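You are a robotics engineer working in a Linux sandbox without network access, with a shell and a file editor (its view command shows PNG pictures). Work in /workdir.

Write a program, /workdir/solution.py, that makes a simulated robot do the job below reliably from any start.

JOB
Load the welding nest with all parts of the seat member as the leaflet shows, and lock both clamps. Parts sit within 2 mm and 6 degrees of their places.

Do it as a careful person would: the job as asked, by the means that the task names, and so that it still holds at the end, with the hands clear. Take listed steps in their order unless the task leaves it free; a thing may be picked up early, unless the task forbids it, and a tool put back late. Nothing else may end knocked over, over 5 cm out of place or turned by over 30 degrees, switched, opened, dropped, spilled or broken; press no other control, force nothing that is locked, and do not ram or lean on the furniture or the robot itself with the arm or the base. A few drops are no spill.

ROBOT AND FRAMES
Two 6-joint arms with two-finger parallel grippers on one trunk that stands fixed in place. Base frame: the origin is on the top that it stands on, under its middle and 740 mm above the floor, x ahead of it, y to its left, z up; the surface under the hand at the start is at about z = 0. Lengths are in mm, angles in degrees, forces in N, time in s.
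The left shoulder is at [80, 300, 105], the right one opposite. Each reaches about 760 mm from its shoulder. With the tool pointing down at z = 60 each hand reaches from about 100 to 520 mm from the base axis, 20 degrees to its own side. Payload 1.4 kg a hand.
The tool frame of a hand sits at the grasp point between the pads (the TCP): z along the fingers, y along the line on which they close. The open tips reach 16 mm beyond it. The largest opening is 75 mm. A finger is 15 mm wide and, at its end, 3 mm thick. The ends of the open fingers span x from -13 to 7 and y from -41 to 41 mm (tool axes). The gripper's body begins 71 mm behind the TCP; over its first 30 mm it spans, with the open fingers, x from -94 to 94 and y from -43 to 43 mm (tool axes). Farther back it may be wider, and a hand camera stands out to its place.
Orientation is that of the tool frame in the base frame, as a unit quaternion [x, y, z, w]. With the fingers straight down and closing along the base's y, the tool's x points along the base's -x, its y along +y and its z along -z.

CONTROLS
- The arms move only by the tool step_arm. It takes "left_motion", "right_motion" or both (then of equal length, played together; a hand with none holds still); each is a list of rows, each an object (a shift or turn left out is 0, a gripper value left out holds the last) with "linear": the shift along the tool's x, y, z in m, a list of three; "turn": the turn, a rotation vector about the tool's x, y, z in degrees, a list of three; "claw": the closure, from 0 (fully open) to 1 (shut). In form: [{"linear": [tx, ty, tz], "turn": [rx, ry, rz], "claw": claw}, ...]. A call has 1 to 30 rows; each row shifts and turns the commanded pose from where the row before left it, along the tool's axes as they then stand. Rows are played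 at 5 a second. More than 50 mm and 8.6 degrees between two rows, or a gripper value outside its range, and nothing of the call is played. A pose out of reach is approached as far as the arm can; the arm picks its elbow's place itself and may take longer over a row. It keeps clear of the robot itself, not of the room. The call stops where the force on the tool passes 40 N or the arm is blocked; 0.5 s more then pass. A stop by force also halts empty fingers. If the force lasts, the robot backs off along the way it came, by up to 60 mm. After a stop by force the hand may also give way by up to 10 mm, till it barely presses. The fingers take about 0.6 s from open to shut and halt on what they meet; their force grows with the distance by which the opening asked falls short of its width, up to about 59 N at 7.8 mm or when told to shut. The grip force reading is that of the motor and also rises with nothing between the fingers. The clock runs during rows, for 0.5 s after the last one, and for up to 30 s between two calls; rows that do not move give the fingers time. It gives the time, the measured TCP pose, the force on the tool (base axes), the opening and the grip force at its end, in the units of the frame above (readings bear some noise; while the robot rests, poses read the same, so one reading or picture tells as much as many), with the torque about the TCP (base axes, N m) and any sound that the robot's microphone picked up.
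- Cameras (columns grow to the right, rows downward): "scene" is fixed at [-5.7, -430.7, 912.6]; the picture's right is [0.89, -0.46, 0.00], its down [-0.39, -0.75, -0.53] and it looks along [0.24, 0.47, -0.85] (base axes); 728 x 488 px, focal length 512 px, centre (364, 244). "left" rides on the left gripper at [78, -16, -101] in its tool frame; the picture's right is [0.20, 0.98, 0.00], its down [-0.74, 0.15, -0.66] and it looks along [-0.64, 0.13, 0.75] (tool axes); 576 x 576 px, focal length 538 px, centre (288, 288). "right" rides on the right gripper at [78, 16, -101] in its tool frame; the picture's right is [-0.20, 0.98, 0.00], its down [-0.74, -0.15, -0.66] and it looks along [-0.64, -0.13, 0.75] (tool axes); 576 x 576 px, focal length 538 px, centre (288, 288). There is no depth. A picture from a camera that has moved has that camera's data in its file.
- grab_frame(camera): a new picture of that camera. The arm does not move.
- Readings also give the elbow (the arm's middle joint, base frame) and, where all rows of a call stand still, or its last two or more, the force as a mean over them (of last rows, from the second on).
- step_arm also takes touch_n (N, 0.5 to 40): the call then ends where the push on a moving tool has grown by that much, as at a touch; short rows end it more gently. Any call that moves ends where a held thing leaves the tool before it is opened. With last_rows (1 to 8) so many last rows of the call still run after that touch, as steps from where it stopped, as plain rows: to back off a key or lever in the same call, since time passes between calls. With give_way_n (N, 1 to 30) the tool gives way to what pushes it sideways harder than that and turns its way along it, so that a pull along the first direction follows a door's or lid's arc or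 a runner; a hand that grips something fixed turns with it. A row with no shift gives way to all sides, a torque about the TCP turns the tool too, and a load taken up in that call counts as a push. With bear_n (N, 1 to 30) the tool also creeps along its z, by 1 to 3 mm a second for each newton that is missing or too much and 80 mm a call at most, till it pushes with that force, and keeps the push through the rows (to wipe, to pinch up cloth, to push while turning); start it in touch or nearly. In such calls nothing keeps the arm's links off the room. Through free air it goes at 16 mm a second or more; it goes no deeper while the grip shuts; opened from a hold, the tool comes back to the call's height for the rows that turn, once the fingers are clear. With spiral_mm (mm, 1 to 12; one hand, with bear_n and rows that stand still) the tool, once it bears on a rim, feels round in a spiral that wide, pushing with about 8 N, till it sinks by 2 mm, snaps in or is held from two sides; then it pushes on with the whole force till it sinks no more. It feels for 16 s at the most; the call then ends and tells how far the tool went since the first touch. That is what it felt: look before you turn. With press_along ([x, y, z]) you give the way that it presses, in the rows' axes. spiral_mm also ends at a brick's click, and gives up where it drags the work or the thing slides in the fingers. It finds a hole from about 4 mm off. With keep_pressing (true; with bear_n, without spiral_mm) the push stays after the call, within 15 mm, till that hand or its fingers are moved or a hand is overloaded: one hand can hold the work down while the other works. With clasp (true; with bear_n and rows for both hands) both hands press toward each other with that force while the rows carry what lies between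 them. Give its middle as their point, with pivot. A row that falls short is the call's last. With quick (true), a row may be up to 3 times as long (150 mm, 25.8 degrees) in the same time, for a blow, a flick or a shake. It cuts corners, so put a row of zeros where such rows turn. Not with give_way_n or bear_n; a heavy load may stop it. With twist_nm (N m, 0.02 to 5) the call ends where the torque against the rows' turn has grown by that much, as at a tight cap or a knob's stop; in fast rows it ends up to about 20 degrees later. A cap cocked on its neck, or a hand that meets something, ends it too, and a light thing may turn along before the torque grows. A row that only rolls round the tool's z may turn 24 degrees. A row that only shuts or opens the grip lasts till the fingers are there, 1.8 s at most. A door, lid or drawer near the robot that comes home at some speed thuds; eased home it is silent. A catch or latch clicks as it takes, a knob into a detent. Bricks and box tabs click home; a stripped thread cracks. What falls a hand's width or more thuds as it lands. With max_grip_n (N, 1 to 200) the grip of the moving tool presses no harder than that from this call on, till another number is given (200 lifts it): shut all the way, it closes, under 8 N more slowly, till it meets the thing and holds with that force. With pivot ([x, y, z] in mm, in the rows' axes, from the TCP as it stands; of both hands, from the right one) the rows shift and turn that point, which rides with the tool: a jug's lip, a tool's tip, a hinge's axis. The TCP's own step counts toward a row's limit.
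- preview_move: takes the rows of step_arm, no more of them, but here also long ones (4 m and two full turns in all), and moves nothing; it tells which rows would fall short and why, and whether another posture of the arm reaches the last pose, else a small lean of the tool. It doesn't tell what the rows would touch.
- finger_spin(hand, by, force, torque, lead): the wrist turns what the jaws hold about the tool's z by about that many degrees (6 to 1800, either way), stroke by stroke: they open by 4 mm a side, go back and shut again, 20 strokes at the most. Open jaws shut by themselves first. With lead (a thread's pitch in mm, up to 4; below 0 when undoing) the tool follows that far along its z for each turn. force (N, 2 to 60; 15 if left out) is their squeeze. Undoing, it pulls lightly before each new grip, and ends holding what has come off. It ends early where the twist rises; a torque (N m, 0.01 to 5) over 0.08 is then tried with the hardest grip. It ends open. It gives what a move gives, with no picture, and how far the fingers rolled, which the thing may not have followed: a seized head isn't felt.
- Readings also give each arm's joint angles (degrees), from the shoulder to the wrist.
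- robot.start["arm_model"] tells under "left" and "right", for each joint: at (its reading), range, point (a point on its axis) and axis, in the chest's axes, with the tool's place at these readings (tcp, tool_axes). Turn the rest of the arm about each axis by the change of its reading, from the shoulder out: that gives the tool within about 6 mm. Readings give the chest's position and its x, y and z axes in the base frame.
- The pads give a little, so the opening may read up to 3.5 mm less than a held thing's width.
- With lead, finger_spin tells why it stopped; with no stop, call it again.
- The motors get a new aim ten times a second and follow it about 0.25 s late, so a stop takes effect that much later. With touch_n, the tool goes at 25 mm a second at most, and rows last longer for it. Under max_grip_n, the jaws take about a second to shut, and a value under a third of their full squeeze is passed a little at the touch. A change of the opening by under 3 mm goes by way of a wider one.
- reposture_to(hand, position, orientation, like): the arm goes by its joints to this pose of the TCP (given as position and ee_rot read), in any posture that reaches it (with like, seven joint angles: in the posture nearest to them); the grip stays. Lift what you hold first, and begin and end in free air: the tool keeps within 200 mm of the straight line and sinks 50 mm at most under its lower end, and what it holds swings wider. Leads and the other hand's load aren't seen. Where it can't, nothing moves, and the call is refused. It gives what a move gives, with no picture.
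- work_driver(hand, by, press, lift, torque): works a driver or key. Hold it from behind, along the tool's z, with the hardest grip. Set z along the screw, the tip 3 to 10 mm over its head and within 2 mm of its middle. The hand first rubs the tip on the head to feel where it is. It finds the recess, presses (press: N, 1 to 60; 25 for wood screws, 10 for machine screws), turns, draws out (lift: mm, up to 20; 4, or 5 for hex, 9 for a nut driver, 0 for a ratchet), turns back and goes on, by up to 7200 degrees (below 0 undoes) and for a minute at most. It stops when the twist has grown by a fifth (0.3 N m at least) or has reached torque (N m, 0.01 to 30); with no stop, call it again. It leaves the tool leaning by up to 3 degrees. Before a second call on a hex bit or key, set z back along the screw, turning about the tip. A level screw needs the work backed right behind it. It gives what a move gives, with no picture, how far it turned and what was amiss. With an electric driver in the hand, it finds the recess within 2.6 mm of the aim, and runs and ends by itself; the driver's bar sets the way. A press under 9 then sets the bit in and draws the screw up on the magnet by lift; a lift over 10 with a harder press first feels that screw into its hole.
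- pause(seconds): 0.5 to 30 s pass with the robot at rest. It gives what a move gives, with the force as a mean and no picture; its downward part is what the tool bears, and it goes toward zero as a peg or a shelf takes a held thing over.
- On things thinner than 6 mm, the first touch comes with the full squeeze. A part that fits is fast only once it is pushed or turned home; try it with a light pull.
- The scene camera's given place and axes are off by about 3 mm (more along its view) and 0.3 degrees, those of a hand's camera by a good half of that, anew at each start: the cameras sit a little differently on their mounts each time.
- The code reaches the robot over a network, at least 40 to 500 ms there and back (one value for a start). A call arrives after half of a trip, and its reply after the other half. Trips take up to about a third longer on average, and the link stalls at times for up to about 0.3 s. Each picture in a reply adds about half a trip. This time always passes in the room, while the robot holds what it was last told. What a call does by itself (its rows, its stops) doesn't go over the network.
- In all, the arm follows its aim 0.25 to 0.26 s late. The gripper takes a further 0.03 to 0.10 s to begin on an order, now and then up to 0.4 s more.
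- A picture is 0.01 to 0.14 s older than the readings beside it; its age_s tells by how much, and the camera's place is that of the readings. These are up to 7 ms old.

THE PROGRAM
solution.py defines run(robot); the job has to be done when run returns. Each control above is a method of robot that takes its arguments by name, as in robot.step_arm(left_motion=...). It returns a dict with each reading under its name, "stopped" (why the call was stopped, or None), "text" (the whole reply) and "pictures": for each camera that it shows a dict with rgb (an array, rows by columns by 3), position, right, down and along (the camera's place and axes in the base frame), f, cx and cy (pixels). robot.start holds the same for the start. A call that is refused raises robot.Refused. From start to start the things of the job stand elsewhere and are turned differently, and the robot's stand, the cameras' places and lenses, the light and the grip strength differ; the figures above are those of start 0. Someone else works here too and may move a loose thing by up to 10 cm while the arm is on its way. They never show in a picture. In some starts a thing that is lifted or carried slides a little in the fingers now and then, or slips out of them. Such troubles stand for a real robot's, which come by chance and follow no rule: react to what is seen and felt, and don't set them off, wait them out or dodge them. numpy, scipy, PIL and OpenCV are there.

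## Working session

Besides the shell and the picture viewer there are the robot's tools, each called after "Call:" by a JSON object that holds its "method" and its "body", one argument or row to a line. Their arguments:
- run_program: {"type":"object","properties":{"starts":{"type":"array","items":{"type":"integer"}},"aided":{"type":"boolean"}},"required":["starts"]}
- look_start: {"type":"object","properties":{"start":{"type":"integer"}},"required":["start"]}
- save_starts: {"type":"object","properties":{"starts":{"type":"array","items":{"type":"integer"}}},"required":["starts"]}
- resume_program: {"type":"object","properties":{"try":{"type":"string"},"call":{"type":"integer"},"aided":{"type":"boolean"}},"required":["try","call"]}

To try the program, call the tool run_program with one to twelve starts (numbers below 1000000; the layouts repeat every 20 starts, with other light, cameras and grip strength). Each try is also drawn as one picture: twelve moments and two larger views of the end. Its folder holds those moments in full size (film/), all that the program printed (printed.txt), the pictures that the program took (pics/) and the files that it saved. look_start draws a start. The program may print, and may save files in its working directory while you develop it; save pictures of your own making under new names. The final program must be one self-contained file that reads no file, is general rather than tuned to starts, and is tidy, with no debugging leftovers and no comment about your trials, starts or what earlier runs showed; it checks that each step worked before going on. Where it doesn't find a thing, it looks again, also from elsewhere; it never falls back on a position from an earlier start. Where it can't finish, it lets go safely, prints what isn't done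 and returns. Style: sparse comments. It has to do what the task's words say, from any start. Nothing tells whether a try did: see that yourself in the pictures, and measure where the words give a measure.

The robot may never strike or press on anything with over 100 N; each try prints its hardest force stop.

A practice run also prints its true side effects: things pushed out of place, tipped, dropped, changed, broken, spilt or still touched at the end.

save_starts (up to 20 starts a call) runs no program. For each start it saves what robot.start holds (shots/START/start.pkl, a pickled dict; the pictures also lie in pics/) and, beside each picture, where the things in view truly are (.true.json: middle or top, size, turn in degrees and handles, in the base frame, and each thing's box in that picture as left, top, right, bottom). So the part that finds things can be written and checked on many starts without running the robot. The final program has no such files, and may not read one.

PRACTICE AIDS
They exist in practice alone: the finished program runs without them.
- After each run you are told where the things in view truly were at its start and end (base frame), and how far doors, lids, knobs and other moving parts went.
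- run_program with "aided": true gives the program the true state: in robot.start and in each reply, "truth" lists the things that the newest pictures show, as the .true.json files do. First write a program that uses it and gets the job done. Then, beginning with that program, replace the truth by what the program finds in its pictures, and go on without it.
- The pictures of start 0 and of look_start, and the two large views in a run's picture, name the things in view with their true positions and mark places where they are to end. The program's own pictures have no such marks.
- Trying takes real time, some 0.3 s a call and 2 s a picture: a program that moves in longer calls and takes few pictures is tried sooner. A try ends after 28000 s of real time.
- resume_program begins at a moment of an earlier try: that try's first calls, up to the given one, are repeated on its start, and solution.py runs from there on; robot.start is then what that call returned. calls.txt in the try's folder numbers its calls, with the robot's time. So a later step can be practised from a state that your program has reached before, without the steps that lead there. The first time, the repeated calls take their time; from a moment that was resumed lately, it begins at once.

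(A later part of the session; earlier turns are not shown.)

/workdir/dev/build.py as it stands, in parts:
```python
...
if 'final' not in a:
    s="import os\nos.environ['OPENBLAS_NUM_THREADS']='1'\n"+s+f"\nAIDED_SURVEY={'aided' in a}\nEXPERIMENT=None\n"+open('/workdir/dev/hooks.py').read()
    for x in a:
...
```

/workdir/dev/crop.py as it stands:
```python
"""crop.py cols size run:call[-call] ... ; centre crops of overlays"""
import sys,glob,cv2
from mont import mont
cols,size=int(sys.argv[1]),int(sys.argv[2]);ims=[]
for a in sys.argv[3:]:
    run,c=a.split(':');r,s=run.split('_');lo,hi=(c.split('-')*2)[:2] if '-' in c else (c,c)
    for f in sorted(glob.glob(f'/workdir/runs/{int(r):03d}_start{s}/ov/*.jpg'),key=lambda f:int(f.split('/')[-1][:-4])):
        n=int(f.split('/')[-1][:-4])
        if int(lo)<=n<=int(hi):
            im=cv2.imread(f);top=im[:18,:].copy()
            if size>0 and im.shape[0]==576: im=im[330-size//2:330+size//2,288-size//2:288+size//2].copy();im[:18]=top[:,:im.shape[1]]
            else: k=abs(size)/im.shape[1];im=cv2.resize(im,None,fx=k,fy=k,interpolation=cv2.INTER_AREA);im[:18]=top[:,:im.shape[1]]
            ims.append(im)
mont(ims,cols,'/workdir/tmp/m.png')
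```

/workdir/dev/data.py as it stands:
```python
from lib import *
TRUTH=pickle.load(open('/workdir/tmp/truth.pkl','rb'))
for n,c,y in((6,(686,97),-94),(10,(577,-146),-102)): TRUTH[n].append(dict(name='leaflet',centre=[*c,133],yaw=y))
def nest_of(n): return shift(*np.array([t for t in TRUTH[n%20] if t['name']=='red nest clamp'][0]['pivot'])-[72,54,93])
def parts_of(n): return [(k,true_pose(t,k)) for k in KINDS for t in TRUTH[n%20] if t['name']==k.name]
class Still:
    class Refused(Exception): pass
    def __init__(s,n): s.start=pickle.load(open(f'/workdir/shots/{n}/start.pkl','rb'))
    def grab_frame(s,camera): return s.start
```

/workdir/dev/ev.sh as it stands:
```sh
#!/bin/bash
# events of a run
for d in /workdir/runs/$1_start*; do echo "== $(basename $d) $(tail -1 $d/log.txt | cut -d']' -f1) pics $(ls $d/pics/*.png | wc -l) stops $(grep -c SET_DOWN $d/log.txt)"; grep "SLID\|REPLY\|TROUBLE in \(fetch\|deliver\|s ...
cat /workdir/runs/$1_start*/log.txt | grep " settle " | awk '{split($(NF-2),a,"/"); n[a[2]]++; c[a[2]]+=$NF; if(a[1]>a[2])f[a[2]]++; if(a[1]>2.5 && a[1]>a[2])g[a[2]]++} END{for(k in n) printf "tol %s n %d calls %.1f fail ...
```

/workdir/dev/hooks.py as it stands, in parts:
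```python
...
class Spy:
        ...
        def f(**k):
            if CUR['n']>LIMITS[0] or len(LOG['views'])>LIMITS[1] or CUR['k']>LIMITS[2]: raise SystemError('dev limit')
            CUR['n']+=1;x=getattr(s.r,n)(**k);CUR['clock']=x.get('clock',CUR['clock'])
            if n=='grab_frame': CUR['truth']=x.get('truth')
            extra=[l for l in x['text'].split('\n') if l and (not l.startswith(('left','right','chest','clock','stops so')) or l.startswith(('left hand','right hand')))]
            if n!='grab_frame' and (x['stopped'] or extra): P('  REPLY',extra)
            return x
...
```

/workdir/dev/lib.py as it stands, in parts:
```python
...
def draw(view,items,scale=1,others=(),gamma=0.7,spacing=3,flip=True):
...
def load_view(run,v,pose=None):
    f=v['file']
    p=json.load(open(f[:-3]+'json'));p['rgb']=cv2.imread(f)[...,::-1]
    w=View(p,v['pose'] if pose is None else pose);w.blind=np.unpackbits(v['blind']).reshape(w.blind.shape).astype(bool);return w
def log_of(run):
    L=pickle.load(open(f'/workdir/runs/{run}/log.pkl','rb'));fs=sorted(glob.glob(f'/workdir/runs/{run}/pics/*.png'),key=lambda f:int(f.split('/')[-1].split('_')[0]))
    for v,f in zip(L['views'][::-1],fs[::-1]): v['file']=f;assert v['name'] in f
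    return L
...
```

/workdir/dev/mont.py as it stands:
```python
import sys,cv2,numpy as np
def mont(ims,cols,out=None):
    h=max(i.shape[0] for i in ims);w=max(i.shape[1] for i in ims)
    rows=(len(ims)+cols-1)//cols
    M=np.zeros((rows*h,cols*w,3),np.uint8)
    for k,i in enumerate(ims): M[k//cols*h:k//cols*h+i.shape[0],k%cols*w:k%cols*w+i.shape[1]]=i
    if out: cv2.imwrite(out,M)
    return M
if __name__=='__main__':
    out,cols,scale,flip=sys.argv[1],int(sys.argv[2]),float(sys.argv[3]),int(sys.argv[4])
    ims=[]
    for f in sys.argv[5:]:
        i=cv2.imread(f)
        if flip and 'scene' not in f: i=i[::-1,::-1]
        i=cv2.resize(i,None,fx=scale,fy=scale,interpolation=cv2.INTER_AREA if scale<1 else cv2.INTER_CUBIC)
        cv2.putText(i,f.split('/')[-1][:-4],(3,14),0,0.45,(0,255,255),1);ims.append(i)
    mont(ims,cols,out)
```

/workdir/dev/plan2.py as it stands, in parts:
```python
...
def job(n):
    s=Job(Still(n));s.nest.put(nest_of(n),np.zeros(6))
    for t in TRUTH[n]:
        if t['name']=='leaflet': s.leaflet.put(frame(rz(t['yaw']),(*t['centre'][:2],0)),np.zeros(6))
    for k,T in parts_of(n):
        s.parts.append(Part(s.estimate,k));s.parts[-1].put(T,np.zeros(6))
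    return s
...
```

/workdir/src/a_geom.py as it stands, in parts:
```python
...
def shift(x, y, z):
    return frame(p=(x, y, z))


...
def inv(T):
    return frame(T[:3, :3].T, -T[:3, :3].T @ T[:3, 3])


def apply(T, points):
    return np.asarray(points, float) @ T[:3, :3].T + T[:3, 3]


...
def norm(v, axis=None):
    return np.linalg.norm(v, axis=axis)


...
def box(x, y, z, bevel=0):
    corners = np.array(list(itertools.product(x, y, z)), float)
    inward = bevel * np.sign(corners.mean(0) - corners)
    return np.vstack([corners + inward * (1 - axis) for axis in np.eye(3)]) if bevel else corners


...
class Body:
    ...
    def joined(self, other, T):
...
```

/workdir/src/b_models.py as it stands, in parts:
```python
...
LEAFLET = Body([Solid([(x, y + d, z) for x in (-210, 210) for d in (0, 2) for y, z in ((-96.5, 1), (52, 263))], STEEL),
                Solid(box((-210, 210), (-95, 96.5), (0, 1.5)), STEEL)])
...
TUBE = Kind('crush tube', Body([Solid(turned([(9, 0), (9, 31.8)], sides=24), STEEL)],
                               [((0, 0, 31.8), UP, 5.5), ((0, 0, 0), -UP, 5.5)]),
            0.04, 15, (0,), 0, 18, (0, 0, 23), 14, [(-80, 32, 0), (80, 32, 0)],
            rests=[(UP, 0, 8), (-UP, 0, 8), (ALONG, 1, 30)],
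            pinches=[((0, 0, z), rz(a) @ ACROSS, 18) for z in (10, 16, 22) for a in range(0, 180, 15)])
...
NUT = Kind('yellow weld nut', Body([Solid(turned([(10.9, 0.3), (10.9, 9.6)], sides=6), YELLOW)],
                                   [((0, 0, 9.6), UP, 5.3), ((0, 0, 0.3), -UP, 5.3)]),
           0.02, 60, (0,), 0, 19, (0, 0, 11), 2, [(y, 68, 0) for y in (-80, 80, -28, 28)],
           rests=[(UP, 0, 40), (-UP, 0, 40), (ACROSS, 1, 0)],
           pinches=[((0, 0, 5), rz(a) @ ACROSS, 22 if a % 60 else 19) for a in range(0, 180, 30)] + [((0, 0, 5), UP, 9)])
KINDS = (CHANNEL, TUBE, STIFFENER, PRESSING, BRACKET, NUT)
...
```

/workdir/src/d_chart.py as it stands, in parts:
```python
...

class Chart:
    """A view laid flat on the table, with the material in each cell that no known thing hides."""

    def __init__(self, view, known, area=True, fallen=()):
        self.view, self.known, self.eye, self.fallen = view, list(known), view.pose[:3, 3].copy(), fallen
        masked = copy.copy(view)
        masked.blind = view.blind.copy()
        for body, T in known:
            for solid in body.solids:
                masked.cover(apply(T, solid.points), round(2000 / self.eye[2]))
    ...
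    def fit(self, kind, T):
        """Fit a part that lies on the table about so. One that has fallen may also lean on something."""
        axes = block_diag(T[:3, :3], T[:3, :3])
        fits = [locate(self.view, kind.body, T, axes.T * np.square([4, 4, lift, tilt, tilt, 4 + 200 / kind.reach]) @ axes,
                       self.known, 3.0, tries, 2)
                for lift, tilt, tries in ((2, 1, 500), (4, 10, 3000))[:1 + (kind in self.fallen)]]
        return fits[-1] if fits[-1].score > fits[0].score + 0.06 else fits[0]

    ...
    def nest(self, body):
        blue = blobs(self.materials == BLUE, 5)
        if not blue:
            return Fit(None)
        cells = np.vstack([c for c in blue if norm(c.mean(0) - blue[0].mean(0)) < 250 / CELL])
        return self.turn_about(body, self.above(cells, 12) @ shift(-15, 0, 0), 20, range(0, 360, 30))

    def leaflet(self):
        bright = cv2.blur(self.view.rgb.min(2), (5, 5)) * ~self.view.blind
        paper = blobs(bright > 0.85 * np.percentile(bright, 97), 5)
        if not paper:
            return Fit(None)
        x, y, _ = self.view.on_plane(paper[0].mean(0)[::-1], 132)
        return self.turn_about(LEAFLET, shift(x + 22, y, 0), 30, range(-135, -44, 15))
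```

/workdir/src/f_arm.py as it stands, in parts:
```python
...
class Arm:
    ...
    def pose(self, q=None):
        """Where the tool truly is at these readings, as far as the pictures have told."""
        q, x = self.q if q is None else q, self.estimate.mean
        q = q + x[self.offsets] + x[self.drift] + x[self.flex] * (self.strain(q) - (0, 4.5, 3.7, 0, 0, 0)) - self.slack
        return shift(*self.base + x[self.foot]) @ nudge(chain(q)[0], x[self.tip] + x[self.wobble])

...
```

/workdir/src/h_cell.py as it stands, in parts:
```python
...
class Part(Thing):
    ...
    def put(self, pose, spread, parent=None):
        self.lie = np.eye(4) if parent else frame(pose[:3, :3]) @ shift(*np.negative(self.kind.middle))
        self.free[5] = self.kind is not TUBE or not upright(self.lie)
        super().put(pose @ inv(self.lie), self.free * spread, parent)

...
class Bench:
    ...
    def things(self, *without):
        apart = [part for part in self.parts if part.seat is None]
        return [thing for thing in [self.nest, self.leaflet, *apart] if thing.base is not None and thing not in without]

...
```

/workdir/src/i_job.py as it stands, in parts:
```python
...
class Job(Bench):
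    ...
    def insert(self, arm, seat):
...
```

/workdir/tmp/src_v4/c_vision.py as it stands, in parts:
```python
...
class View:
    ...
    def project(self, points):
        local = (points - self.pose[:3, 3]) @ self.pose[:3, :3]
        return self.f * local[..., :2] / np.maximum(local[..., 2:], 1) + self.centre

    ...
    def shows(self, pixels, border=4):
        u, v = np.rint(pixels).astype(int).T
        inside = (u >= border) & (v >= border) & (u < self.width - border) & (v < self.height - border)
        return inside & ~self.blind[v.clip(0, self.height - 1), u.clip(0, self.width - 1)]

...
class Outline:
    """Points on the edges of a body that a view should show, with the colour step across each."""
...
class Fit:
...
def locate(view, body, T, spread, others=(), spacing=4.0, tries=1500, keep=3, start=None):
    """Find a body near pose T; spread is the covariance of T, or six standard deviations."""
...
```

```bash
cd /workdir; dev/ev.sh 026 130 40 | sed 's/ c[0-9]*\]  */] /; s/NOTE //; s/TROUBLE in //' | grep -v "slipped out"
```

```text
== 026_start0 [385 t878 c175 pics 111 stops 1
[51 t103] REPLY ['heard: thud']
[51 t103] drop channel at [-158.5  -44.8  146.1] from 59.0
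[56 t110] fell to [-183.  -59.    9.] tilt 0
[71 t134] SLID channel [-0.3 -0.3 -5.8 -0.9 -0.6 -0.1]
[89 t160] loaded narrow channel
[108 t202] REPLY ['heard: thud']
[108 t202] drop tube at [   0.3 -259.2  100.2] from 59.0
[113 t208] fell to [  23. -269.    9.] tilt 90
[156 t276] loaded crush tube
[157 t276] fetch : the crush tube cannot be grasped
[182 t353] fetch : the crush tube is not where it was
[205 t398] drop tube at [ -95.1 -245.7   87.3] from 46.0
[210 t405] fell to [ -87. -270.   11.] tilt 90
[309 t677] fetch : the crush tube is not where it was
[378 t856] fetch : the crush tube cannot be grasped
    try: old(s,kind,seat);P('  loaded',kind.name) if id(seat) in DROPS else 0
    if CUR['n']>LIMITS[0] or len(LOG['views'])>LIMITS[1] or CUR['k']>LIMITS[2]: raise SystemError('dev limit')
SystemError: dev limit
== 026_start1 [1027 t1742 c269 pics 239 stops 7
[55 t118] drop channel at [-55.4  30.  120.9] from 58.0
[65 t141] fell to [-115.   57.    9.] tilt 0
[107 t208] loaded narrow channel
[163 t303] REPLY ['heard: thud']
[163 t303] drop tube at [-102.   -38.9  158.6] from 55.0
[168 t310] fell to [-129.   27.    9.] tilt 90
[172 t316] fetch : the crush tube cannot be grasped
[288 t500] deliver : the crush tube does not go onto the pins
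[386 t648] loaded crush tube
[408 t691] REPLY ['heard: thud']
[408 t691] drop stiffener at [134.5 169.2 150.6] from 56.0
[413 t698] fell to [141. 204.  16.] tilt 0
[446 t748] loaded short stiffener
[463 t776] drop pressing at [ 37.6 331.9  92.8] from 62.0
[468 t782] fell to [ 28. 355.  18.] tilt 0
[529 t870] loaded flanged pressing
[581 t959] drop bracket at [ -79.6 -221.8  115.2] from 59.0
[586 t966] fell to [-104. -270.   15.] tilt 0
[642 t1071] loaded seat bracket
[665 t1121] drop nut at [ 118.4 -198.6  184.1] from 57.0
[673 t1134] fell to [ 124. -264.   10.] tilt 90
[709 t1190] loaded yellow weld nut
[728 t1234] REPLY ['heard: thud']
[728 t1234] drop nut at [ -34.9 -193.6  134.2] from 51.0
[733 t1241] fell to [ -17. -460.   10.] tilt 90
[796 t1357] SLID nut [ 0.2  0.1  0.6  0.  -5.1  0.4]
[799 t1361] loaded yellow weld nut
[851 t1452] fetch : the yellow weld nut is not where it was
[881 t1512] REPLY ['heard: thud']
[881 t1512] drop nut at [ 191.6 -147.   155.8] from 42.0
[890 t1528] fell to [ 381. -282.   10.] tilt 90
[896 t1539] fetch : the yellow weld nut is not where it was
[898 t1542] fetch : the yellow weld nut cannot be grasped
== 026_start4 [837 t1565 c262 pics 220 stops 5
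[44 t87] REPLY ['heard: thud']
[44 t87] drop channel at [-16.6  94.  203.2] from 59.0
[52 t100] fell to [-55. 166.  15.] tilt 163
[155 t296] loaded narrow channel
[208 t377] REPLY ['heard: thud']
[208 t377] drop tube at [134.4 -74.9 184.5] from 58.0
[218 t400] fell to [ 282. -154.    9.] tilt 90
[296 t543] loaded crush tube
[317 t579] REPLY ['heard: thud']
[317 t579] drop stiffener at [ 71.3 107.7 284.2] from 62.0
[322 t587] fell to [165. 120.  16.] tilt 180
[359 t666] swing : the red clamp has moved
[416 t758] loaded short stiffener
[436 t795] REPLY ['heard: thud']
[436 t795] drop pressing at [-36.6 226.6 138.9] from 62.0
[441 t802] fell to [-20. 257.  18.] tilt 0
[475 t854] loaded flanged pressing
[524 t922] drop bracket at [-165.4 -174.4   97.2] from 59.0
[529 t928] fell to [-193. -195.   15.] tilt 0
[565 t996] loaded seat bracket
[581 t1025] REPLY ['heard: thud']
[581 t1025] drop nut at [ -76.7 -168.6  120.5] from 49.0
[586 t1031] fell to [   9. -195.    5.] tilt 180
[634 t1124] loaded yellow weld nut
[727 t1294] REPLY ['heard: thud']
[727 t1294] drop nut at [  19.6 -135.1  133.8] from 55.0
[737 t1317] fell to [  38. -128.   17.] tilt 0
[835 t1558] fetch : no yellow weld nut is to be found
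[835 t1558] SKIPPED yellow weld nut 
== 026_start6 [463 t1158 c258 pics 137 stops 1
[158 t382] REPLY ['heard: thud']
[158 t382] drop tube at [  57.5 -163.6  123.4] from 55.0
[166 t396] fell to [  33. -189.    9.] tilt 90
[241 t572] loaded crush tube
[295 t724] REPLY ['heard: thud']
[295 t724] drop tube at [118.4 -84.8 173.2] from 44.0
[305 t749] fell to [ 258. -188.    9.] tilt 90
[345 t850] fetch : the crush tube is not where it was
[392 t976] fetch : the crush tube cannot be grasped
[428 t1072] fetch : the crush tube is not where it was
    try: old(s,kind,seat);P('  loaded',kind.name) if id(seat) in DROPS else 0
    if CUR['n']>LIMITS[0] or len(LOG['views'])>LIMITS[1] or CUR['k']>LIMITS[2]: raise SystemError('dev limit')
SystemError: dev limit
tol 1.2 n 41 calls 1.9 fail 0 bad 0; tol 0.8 n 14 calls 4.1 fail 3 bad 0; tol 0.9 n 32 calls 3.4 fail 0 bad 0; tol 2.0 n 32 calls 1.0 fail 0 bad 0; tol 1.5 n 55 calls 1.1 fail 0 bad 0; tol 2.5 n 70 calls 0.4 fail 2 bad 2; 
```

```bash
cd /workdir; cat > dev/nov0.py <<'E'
from plan2 import *
ims=[]
for run,n0,c in (('026_start0',205,(224,-169,11)),('026_start6',295,(575,11,9)),('026_start4',727,(353,172,17)),('025_start11',165,(584,-162,18))):
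    L=log_of(run);V=[v for v in L['views'] if v['name']=='scene']
    def hp(w):
        l=np.log(w.rgb+15);return cv2.GaussianBlur(l,(0,0),1.2)-cv2.GaussianBlur(l,(0,0),6)
    old=[load_view(run,v) for v in V if v['n']<n0];new=load_view(run,[v for v in V if v['n']>n0][1])
    H=hp(new);d=np.min([np.where(o.blind,9,np.abs(hp(o)-H).max(2)) for o in old],0);d[(d>8)|new.blind]=0
    im=draw(new,[]);m=d>0.07;im[m]=(0,0,255);px=new.project(np.array(c,float));cv2.circle(im,tuple(px.astype(int)),18,(0,255,255),1);ims.append(im)
    print(len(old),d[int(px[1])-6:int(px[1])+6,int(px[0])-6:int(px[0])+6].max(),np.percentile(d,(50,99,99.9)))
mont(ims,2,'tmp/m.png')
E
python3 dev/nov0.py
```

```text
12 0.38960552 [0.   0.02 0.06]
17 0.62619686 [0.   0.01 0.07]
28 0.63591695 [0.   0.02 0.11]
8 0.7636571 [0.   0.04 0.19]
```

View /workdir/tmp/m.png

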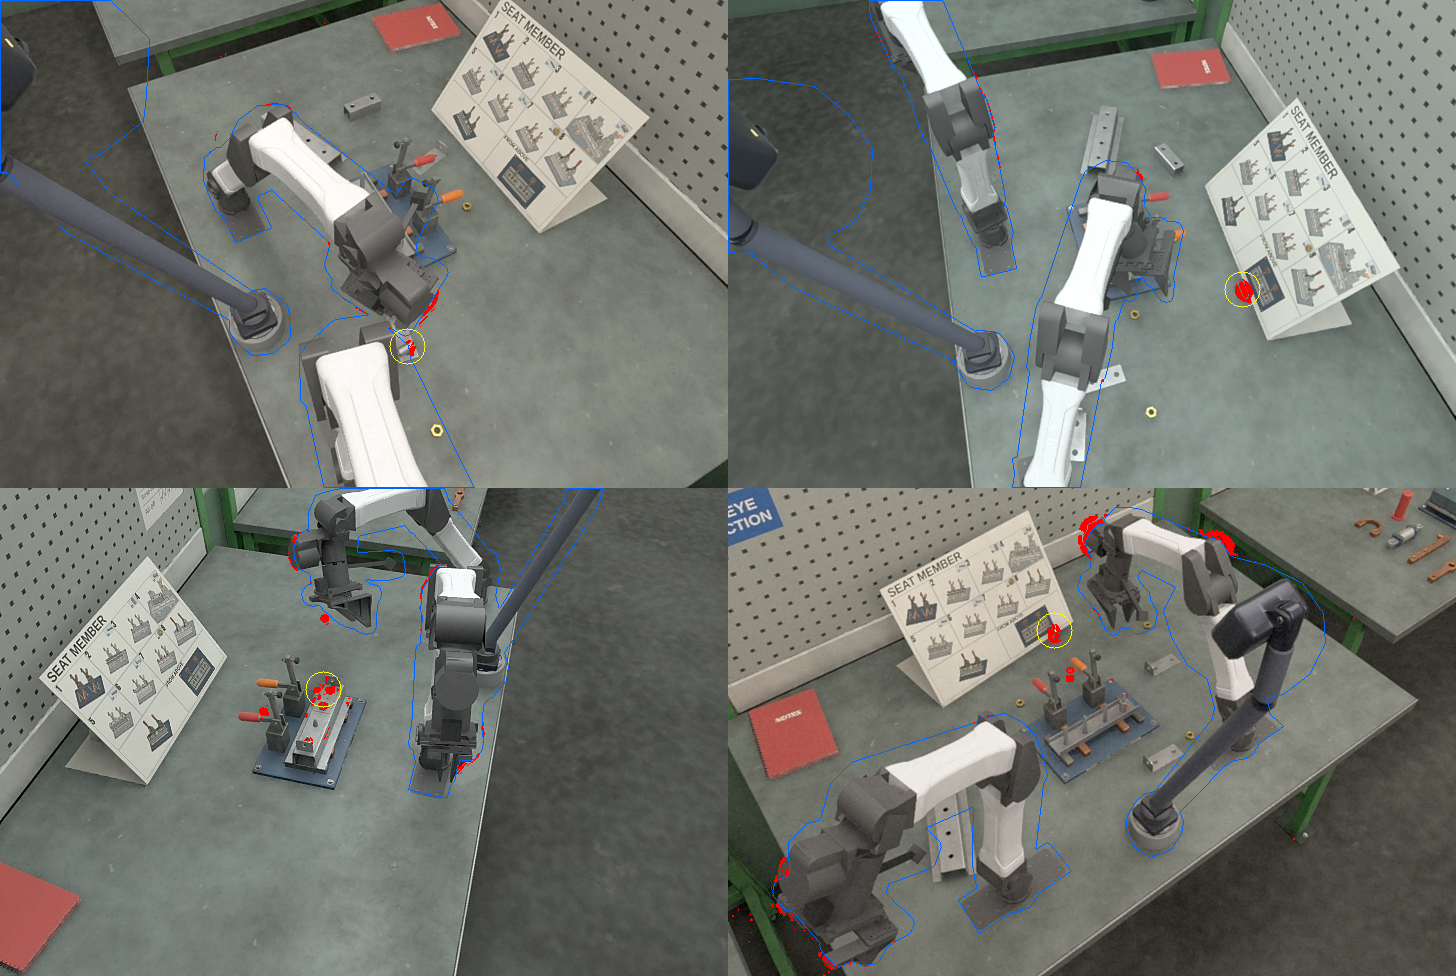

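```bash
cd /workdir; for r in 0 1 4 6; do echo == $r; grep -h "review \(left\|right\) NEW" runs/026_start$r/log.txt | awk -F'[][ ]' '$2>50' | sed 's/ t[0-9]* c[0-9]*\] *review//; s/\[[0-9], .*//' | cut -c1-120 | head -14; done; dev/ev.sh 026 130 60 | sed 's/ c[0-9]*\]  */] /; s/NOTE //; s/TROUBLE in //' | awk -F'[][ ]' '$2>895' | grep -v "slipped out" | head
```

```text
== 0
[117 right NEW tube(324,-171;0.68)  
[175 left NEW tube(314,-170;0.62)  
[187 right NEW tube(260,-201;0.71)  
[305 right NEW tube(237,-167;0.64) GONE bracket(225,-149;0.55) 
[309 right NEW bracket(226,-146;0.71) GONE tube(238,-178;0.52) 
[378 left NEW tube(318,291;0.66)  
== 1
[72 right NEW channel(199,103;0.76)  
[172 left NEW tube(191,60;0.69)  
[180 left NEW tube(178,86;0.63)  
[677 right NEW nut(437,-223;0.81)  
[737 right NEW nut(437,-375;0.86) nut(299,-416;0.76) GONE nut(302,-426;0.66) 
[851 right NEW nut(476,9;0.91)  
[927 right NEW nut(688,-240;0.73)  
[946 right NEW nut(702,-237;0.81)  
[954 right NEW nut(688,-237;0.78) GONE nut(702,-241;0.00) 
== 4
[69 left NEW channel(263,479;0.78) GONE bracket(212,435;0.73) 
[236 left NEW tube(589,155;0.68)  
[326 left NEW stiffener(489,428;0.75)  
[534 right NEW bracket(130,114;0.78)  
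[596 right NEW nut(334,113;0.92)  
== 6
[53 left NEW nut(325,1;0.87)  
[98 right NEW bracket(139,-190;0.75) bracket(222,-94;0.86)  
[102 right NEW nut(294,-184;0.86)  
[173 right NEW tube(363,20;0.66)  
[180 right NEW tube(370,25;0.76)  
[256 left NEW bracket(575,410;0.78)  
[276 left NEW bracket(577,409;0.76)  
[280 left NEW tube(605,384;0.68)  
[319 right NEW tube(576,25;0.66)  
[403 left NEW tube(571,421;0.63)  
[406 left NEW tube(553,445;0.64)  
[443 left NEW tube(415,478;0.63)  
[447 left NEW bracket(578,409;0.80)  
[460 left NEW tube(609,383;0.68)  
SystemError: dev limit
[896 t1539] fetch : the yellow weld nut is not where it was
[898 t1542] fetch : the yellow weld nut cannot be grasped
[908 t1554] fetch : the yellow weld nut is not where it was
[933 t1592] fetch : the yellow weld nut cannot be grasped
[940 t1600] fetch : the yellow weld nut is not where it was
[946 t1609] fetch : the yellow weld nut cannot be grasped
[954 t1624] fetch : the yellow weld nut is not where it was
[1023 t1730] loaded yellow weld nut
SystemError: dev limit
```

```bash
cd /workdir; awk -F'[][ ]' '$2>=319 && $2<=350' runs/026_start6/log.txt | grep -v anchor | cut -c1-170 | head -24; python3 dev/crop.py 4 -400 026_6:256 026_6:319 026_6:323-345 026_1:172 026_1:180 026_1:927 026_1:946 026_0:175 026_0:305 026_0:378
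```

```text
[319 t776 c150]     see nest 0.71 n164 d [-1.8 -4.6  4.9  0.3  0.4  0.2] 
[319 t776 c150]     see nut 0.87 n26 d [-0.3  3.3 -6.3  0.4  0.9 -0.1] vs truth [ 0.8  0.5 -0.5] tilt 0
[319 t776 c151]     see tube 0.62 n60 d [-6.1  0.2  0.1  0.4 -1.4 -0.1] vs truth [-1.7  0.7  0.1] tilt 90
[319 t776 c151]   review right NEW tube(576,25;0.66)  [1, 3, 1, 1, 3, 3] doubt 695
[322 t784 c152]     see nest 0.70 n258 d [-0.3 -0.7 -1.6 -0.1  0.2  0. ] 
[322 t784 c152]     see tube 0.72 n26 d [13.  12.3  8.9 -0.9  0.   0.2] vs truth [-1.6  0.1  0.2] tilt 90
[322 t784 c153]   review right   [1, 3, 1, 1, 3, 3] doubt 683
[323 t784 c155]   review scene   [1, 3, 1, 1, 3, 3] doubt 678
[330 t807 c156]     see nest 0.76 n95 d [-2.8  0.4  2.4 -0.6  0.6 -0. ] 
[330 t807 c156]     see pressing 0.83 n128 d [ 0.3  0.3  0.5  0.1 -0.5  0. ] vs truth [-0.7 -0.4  0.8] tilt 0
[330 t807 c156]   review left   [1, 3, 1, 1, 3, 3] doubt 668
[333 t815 c157]     see nest 0.75 n654 d [ 0.9  0.8  2.4 -0.  -0.   0.2] 
[333 t815 c158]     see nut 0.91 n69 d [ 1.4 -0.8 -2.7  0.7 -2.1  0.1] vs truth [-0.1  0.6 -0.5] tilt 0
[333 t815 c158]     see nut 0.90 n56 d [ 0.9 -2.4 -2.6 -0.7 -0.8 -0.3] vs truth [ 0.8  0.4 -0.4] tilt 0
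[333 t815 c158]   review left   [1, 3, 1, 1, 3, 3] doubt 657
[336 t824 c159]     see nest 0.77 n118 d [ 1.1 -2.4  1.4 -0.7 -0.5 -0.2] 
[336 t824 c159]     see stiffener 0.78 n87 d [ 0.6 -0.3 -3.5  0.2 -0.6 -0.4] vs truth [-0.9 -1.6  0.7] tilt 0
[336 t824 c160]   review left   [1, 3, 1, 1, 3, 3] doubt 648
[337 t824 c160]     see stiffener 0.00 n0 d [ 20.4 -20.  -30.6   0.1   0.3   1.3] vs truth [-0.9 -1.6  0.7] tilt 0
[337 t824 c161]   review scene   [1, 3, 1, 1, 3, 3] doubt 648
[340 t836 c162]     see nest 0.69 n238 d [-2.2 -0.9  3.2 -0.7 -0.4  0.2] 
[340 t836 c165]   review left   [1, 3, 1, 1, 3, 3] doubt 642
[340 t836 c165]   plan tube [575.9  24.5   9.  127.2  -0.3 -94.2] 113 left w18  cost 85 at [13.  3.  7.] z [-9.4 -2.5  2.1] q [ -22.1   66.3  -60.5   70.3   -7.3 -104.7] 
[345 t850 c166]     see tube 0.74 n53 d [ -0.1 -16.6   2.1   0.1  -4.6   0.2] vs truth [13.1 -4.7  0.1] tilt 90
```

View /workdir/tmp/m.png

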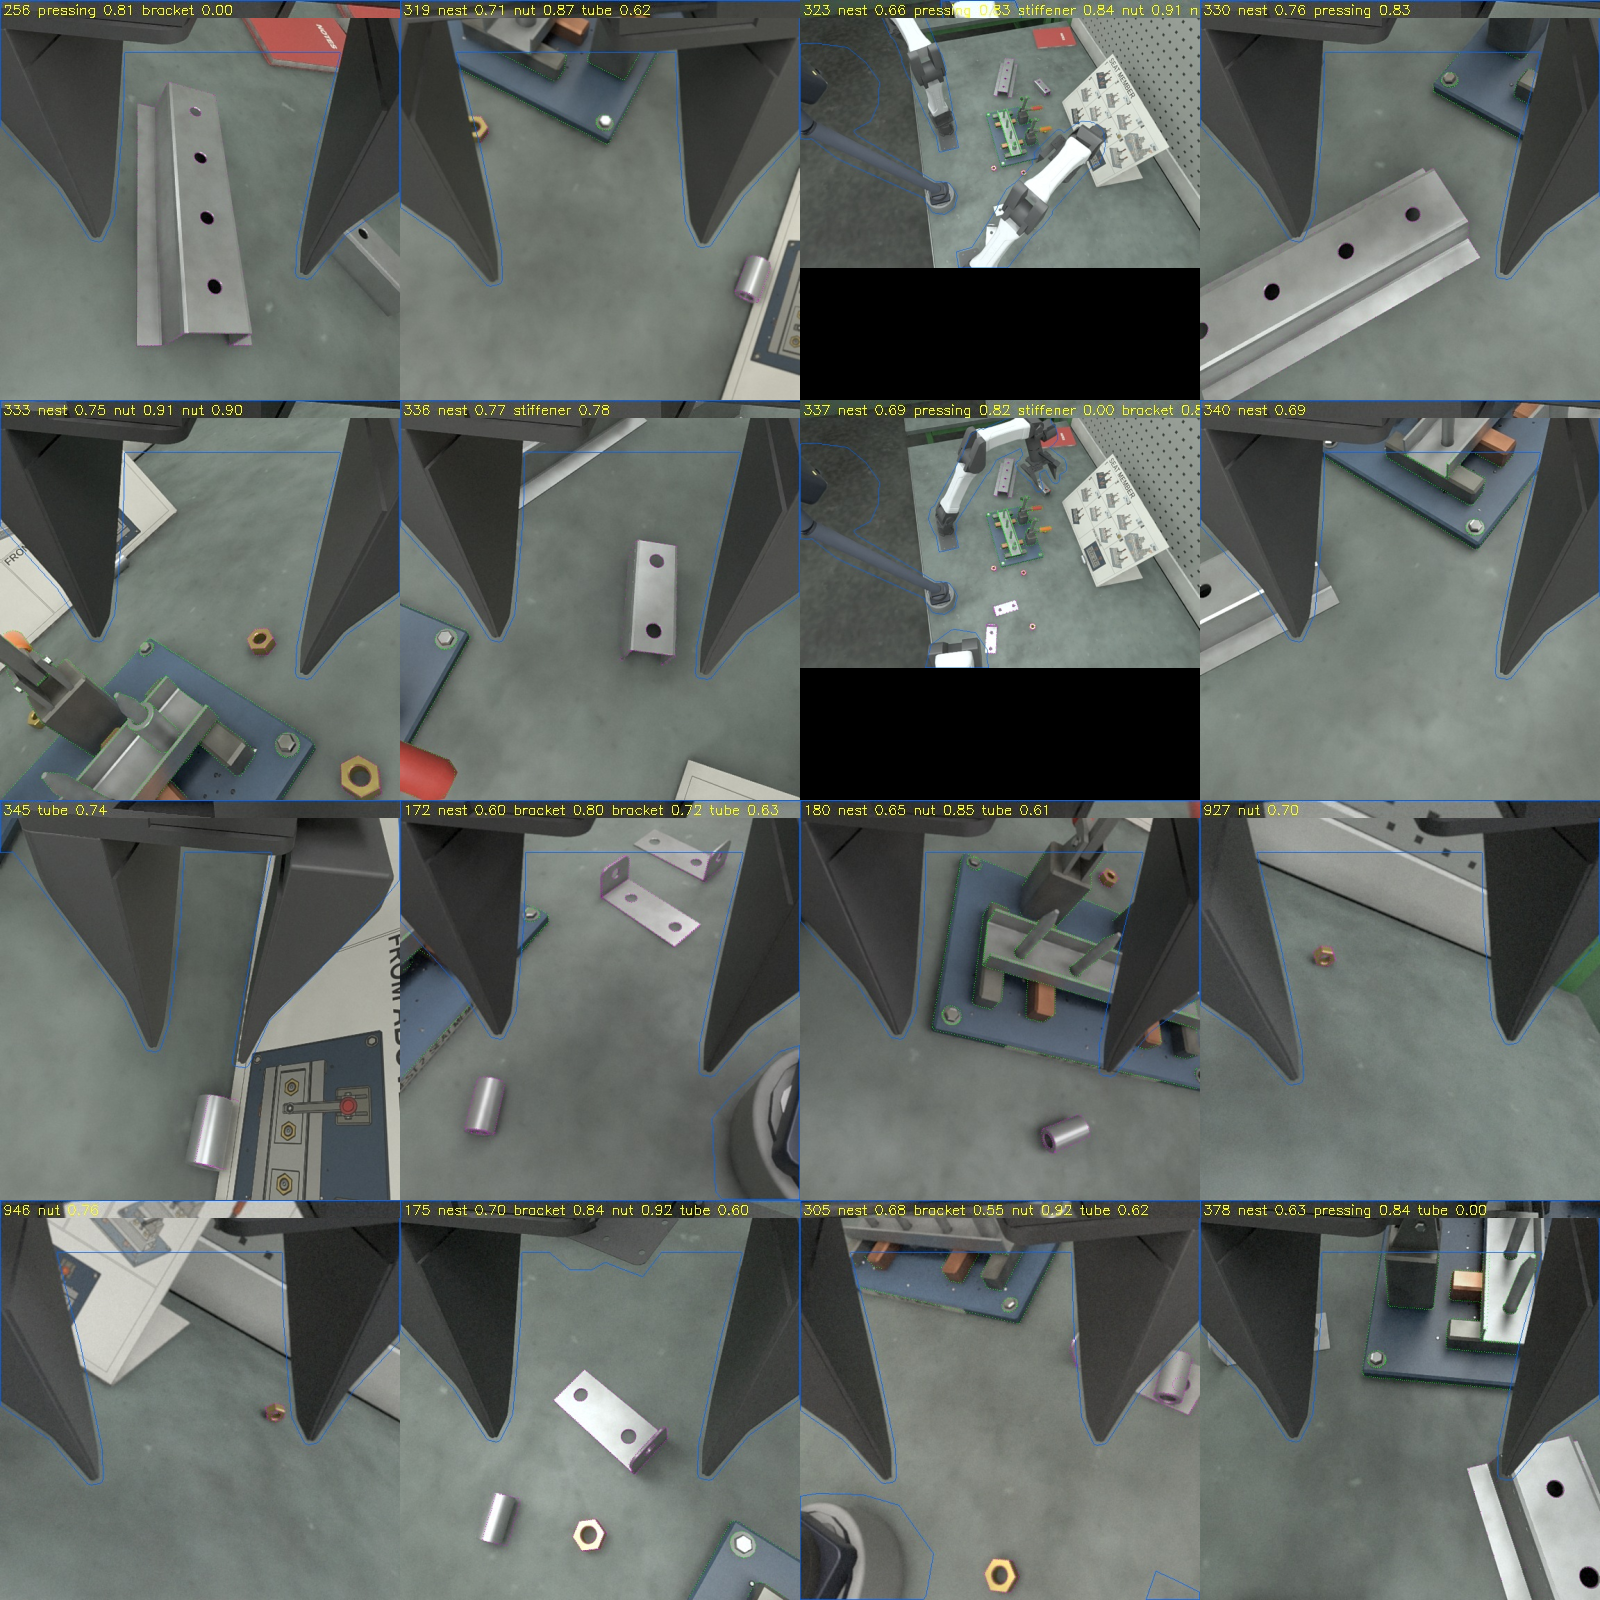

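```bash
cd /workdir; python3 - <<'E'
import sys;sys.path.insert(0,'/workdir/dev');from ed import *
sub('d_chart.py','''class Chart:
''','''def details(view):
    """A picture without its soft shadows; not a number where something is in the way."""
    light = np.log(view.rgb + 15)
    fine = cv2.GaussianBlur(light, (0, 0), 1.2) - cv2.GaussianBlur(light, (0, 0), 5)
    fine[cv2.dilate(view.blind.view(np.uint8), np.ones((25, 25))) > 0] = np.nan
    return fine


def in_axes(T, spread):
    """A spread given in the table's axes, as a covariance in those of T."""
    axes = block_diag(T[:3, :3], T[:3, :3])
    return axes.T * np.square(spread) @ axes


def scour(view, kind, point, known):
    """The best fit of a part that lies anyhow near a point, on edges that are not those of known things."""
    rest = copy.copy(view)
    marks = np.zeros(view.blind.shape, np.uint8)
    for body, T in known:
        u, v = np.rint(view.project(apply(T, Outline(view, body, T, known, 1.0).points))).astype(int).T
        marks[v, u] = 1
    rest.blind, rest.cache = view.blind | (cv2.dilate(marks, np.ones((5, 5))) > 0), {}

    def merit(fit):
        return fit.score * min(1, fit.share / 0.6)

    spread = np.repeat([7 + kind.reach / 6, 12], 3)
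    guesses = [shift(*point - apply(pose, kind.middle)) @ pose for pose in kind.lying + kind.tumbled]
    fits = sorted((locate(rest, kind.body, T, in_axes(T, spread), (), 4.0, 3000, 1) for T in guesses), key=merit)
    fit = max((locate(rest, kind.body, fit.pose, [2, 2, 2, 8, 8, 8], known, 3.0) for fit in fits[-8:]), key=merit)
    return Fit(fit.pose, merit(fit))


class Chart:
''','''        axes = block_diag(T[:3, :3], T[:3, :3])
        fits = [locate(self.view, kind.body, T, axes.T * np.square([4, 4, lift, tilt, tilt, 4 + 200 / kind.reach]) @ axes,
                       self.known, 3.0, tries, 2)
''','''        fits = [locate(self.view, kind.body, T, in_axes(T, [4, 4, lift, tilt, tilt, 4 + 200 / kind.reach]), self.known, 3.0, tries, 2)
''')
E
cat > dev/t6.py <<'E'
from plan2 import *
ims=[];rng=np.random.default_rng(1)
for run,n0,c,kind,seated in (('026_start0',205,(224,-169,11),TUBE,2),('026_start6',295,(575,11,9),TUBE,2),('026_start4',727,(353,172,17),NUT,10),('025_start11',165,(584,-162,18),TUBE,2)):
    L=log_of(run);lay=int(run.split('start')[1])%20;s=job(lay);D=L['nest']@inv(s.nest.pose());s.nest.put(L['nest'],np.zeros(6))
    allseats=[(k,x) for k in KINDS for x in k.seats][:seated];body=s.nest.body
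    for k,x in allseats: body=body.joined(k.body,x)
    known=[(body,L['nest']),(LEAFLET,D@s.leaflet.pose())]+[(p.body,D@p.pose()) for p in s.parts if KINDS.index(p.kind)>KINDS.index(kind)]
    if run=='026_start4': c=[t['centre'] for v in L['views'] if v['n']>n0 for t in v['truth'] if t['name']==NUT.name and t['centre'][2]==17][0]
    for label,c in (('true',apply(D,c)),('none',apply(L['nest'],(0,40,45) if kind is TUBE else (-30,50,35))),('none',apply(known[1][1],(-60,-100,14)))):
      k=0
      for v in L['views']:
        if v['n']<=n0 or v['name']=='scene' or k>=(6 if label=='true' else 3): continue
        view=load_view(run,v);px=view.project(c)
        if view.shows(view.project(c+box(*[(-12,12)]*3))).mean()<.7 or (c-view.pose[:3,3])@view.pose[:3,2]<10 or norm(c-view.pose[:3,3])>420: continue
        k+=1;t=time.time();f=scour(view,kind,c+rng.normal(size=3)*6,known)
        print(run,label,v['n'],f'{time.time()-t:.1f}s dist {norm(c-view.pose[:3,3]):.0f}',(apply(f.pose,kind.middle)-c).round(),round(np.degrees(np.arccos(f.pose[2,2]))),round(f.score,2))
        im=draw(view,[(kind.body,f.pose)],spacing=2,flip=False);r=int(view.f*(kind.reach+35)/norm(c-view.pose[:3,3]))
        ims.append(cv2.resize(cv2.getRectSubPix(im,(2*r,2*r),tuple(px)),(180,180),interpolation=cv2.INTER_CUBIC));cv2.putText(ims[-1],f"{label} {f.score:.2f}",(3,14),0,.45,(0,255,255),1)
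mont(ims,8,'tmp/m.png')
E
python3 dev/t6.py
```

```text
026_start0 true 216 2.3s dist 289 [ 1.  5. 16.] 102 0.78
026_start0 true 266 2.6s dist 284 [ 1. 12. 10.] 108 0.7
026_start0 true 309 3.2s dist 188 [-1. -0.  1.] 85 0.84
026_start0 true 348 2.2s dist 309 [-1.  0.  1.] 91 0.8
026_start0 none 259 2.4s dist 247 [-2. -4. -5.] 74 0.57
026_start0 none 319 2.8s dist 248 [-0. 16. 20.] 59 0.57
026_start0 none 343 2.4s dist 247 [ -3. -12.  -1.] 74 0.71
026_start0 none 229 2.5s dist 313 [19. 33. 20.] 97 0.73
026_start0 none 259 2.0s dist 412 [-6. 22.  8.] 39 0.57
026_start0 none 299 2.5s dist 315 [18. 33. 22.] 85 0.75
026_start6 true 312 1.7s dist 403 [  0. -30.  43.] 87 0.84
026_start6 true 319 2.2s dist 322 [-0.  3. -7.] 88 0.72
026_start6 true 345 3.3s dist 194 [14. -2. -2.] 99 0.75
026_start6 none 305 2.1s dist 338 [14. -6. -5.] 90 0.71
026_start6 none 352 2.0s dist 336 [  7. -14. -22.] 47 0.45
026_start6 none 359 1.7s dist 339 [-36.   3. -18.] 38 0.38
026_start6 none 376 2.1s dist 356 [24. 29. 20.] 90 0.72
026_start6 none 400 2.2s dist 356 [20. 33. 25.] 89 0.73
026_start6 none 460 2.0s dist 352 [31. 33. 18.] 91 0.49
026_start4 true 737 1.9s dist 335 [ 3.  3. -3.] 2 0.89
026_start4 true 741 2.0s dist 323 [ 3.  4. -7.] 2 0.93
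026_start4 true 788 1.8s dist 353 [-1.  3. -8.] 2 0.92
026_start4 none 737 1.4s dist 411 [38. 30.  5.] 132 0.0
026_start4 none 752 2.5s dist 256 [-17.   7.   3.] 65 0.48
026_start4 none 799 2.5s dist 254 [-15.   7.  -2.] 115 0.53
026_start4 none 802 1.8s dist 408 [1. 1. 9.] 47 0.52
025_start11 true 212 1.9s dist 403 [-17.   7.  38.] 91 0.83
025_start11 true 247 2.3s dist 308 [ 1.  5. -9.] 46 0.73
025_start11 true 303 1.9s dist 344 [  1.   3. -11.] 47 0.8
025_start11 true 322 2.2s dist 306 [ 5. 14. 27.] 98 0.83
025_start11 none 174 1.9s dist 336 [-8.  6.  8.] 56 0.43
025_start11 none 180 2.1s dist 257 [-22.  25. -36.] 107 0.22
025_start11 none 243 2.0s dist 285 [-21.  23. -31.] 119 0.37
```

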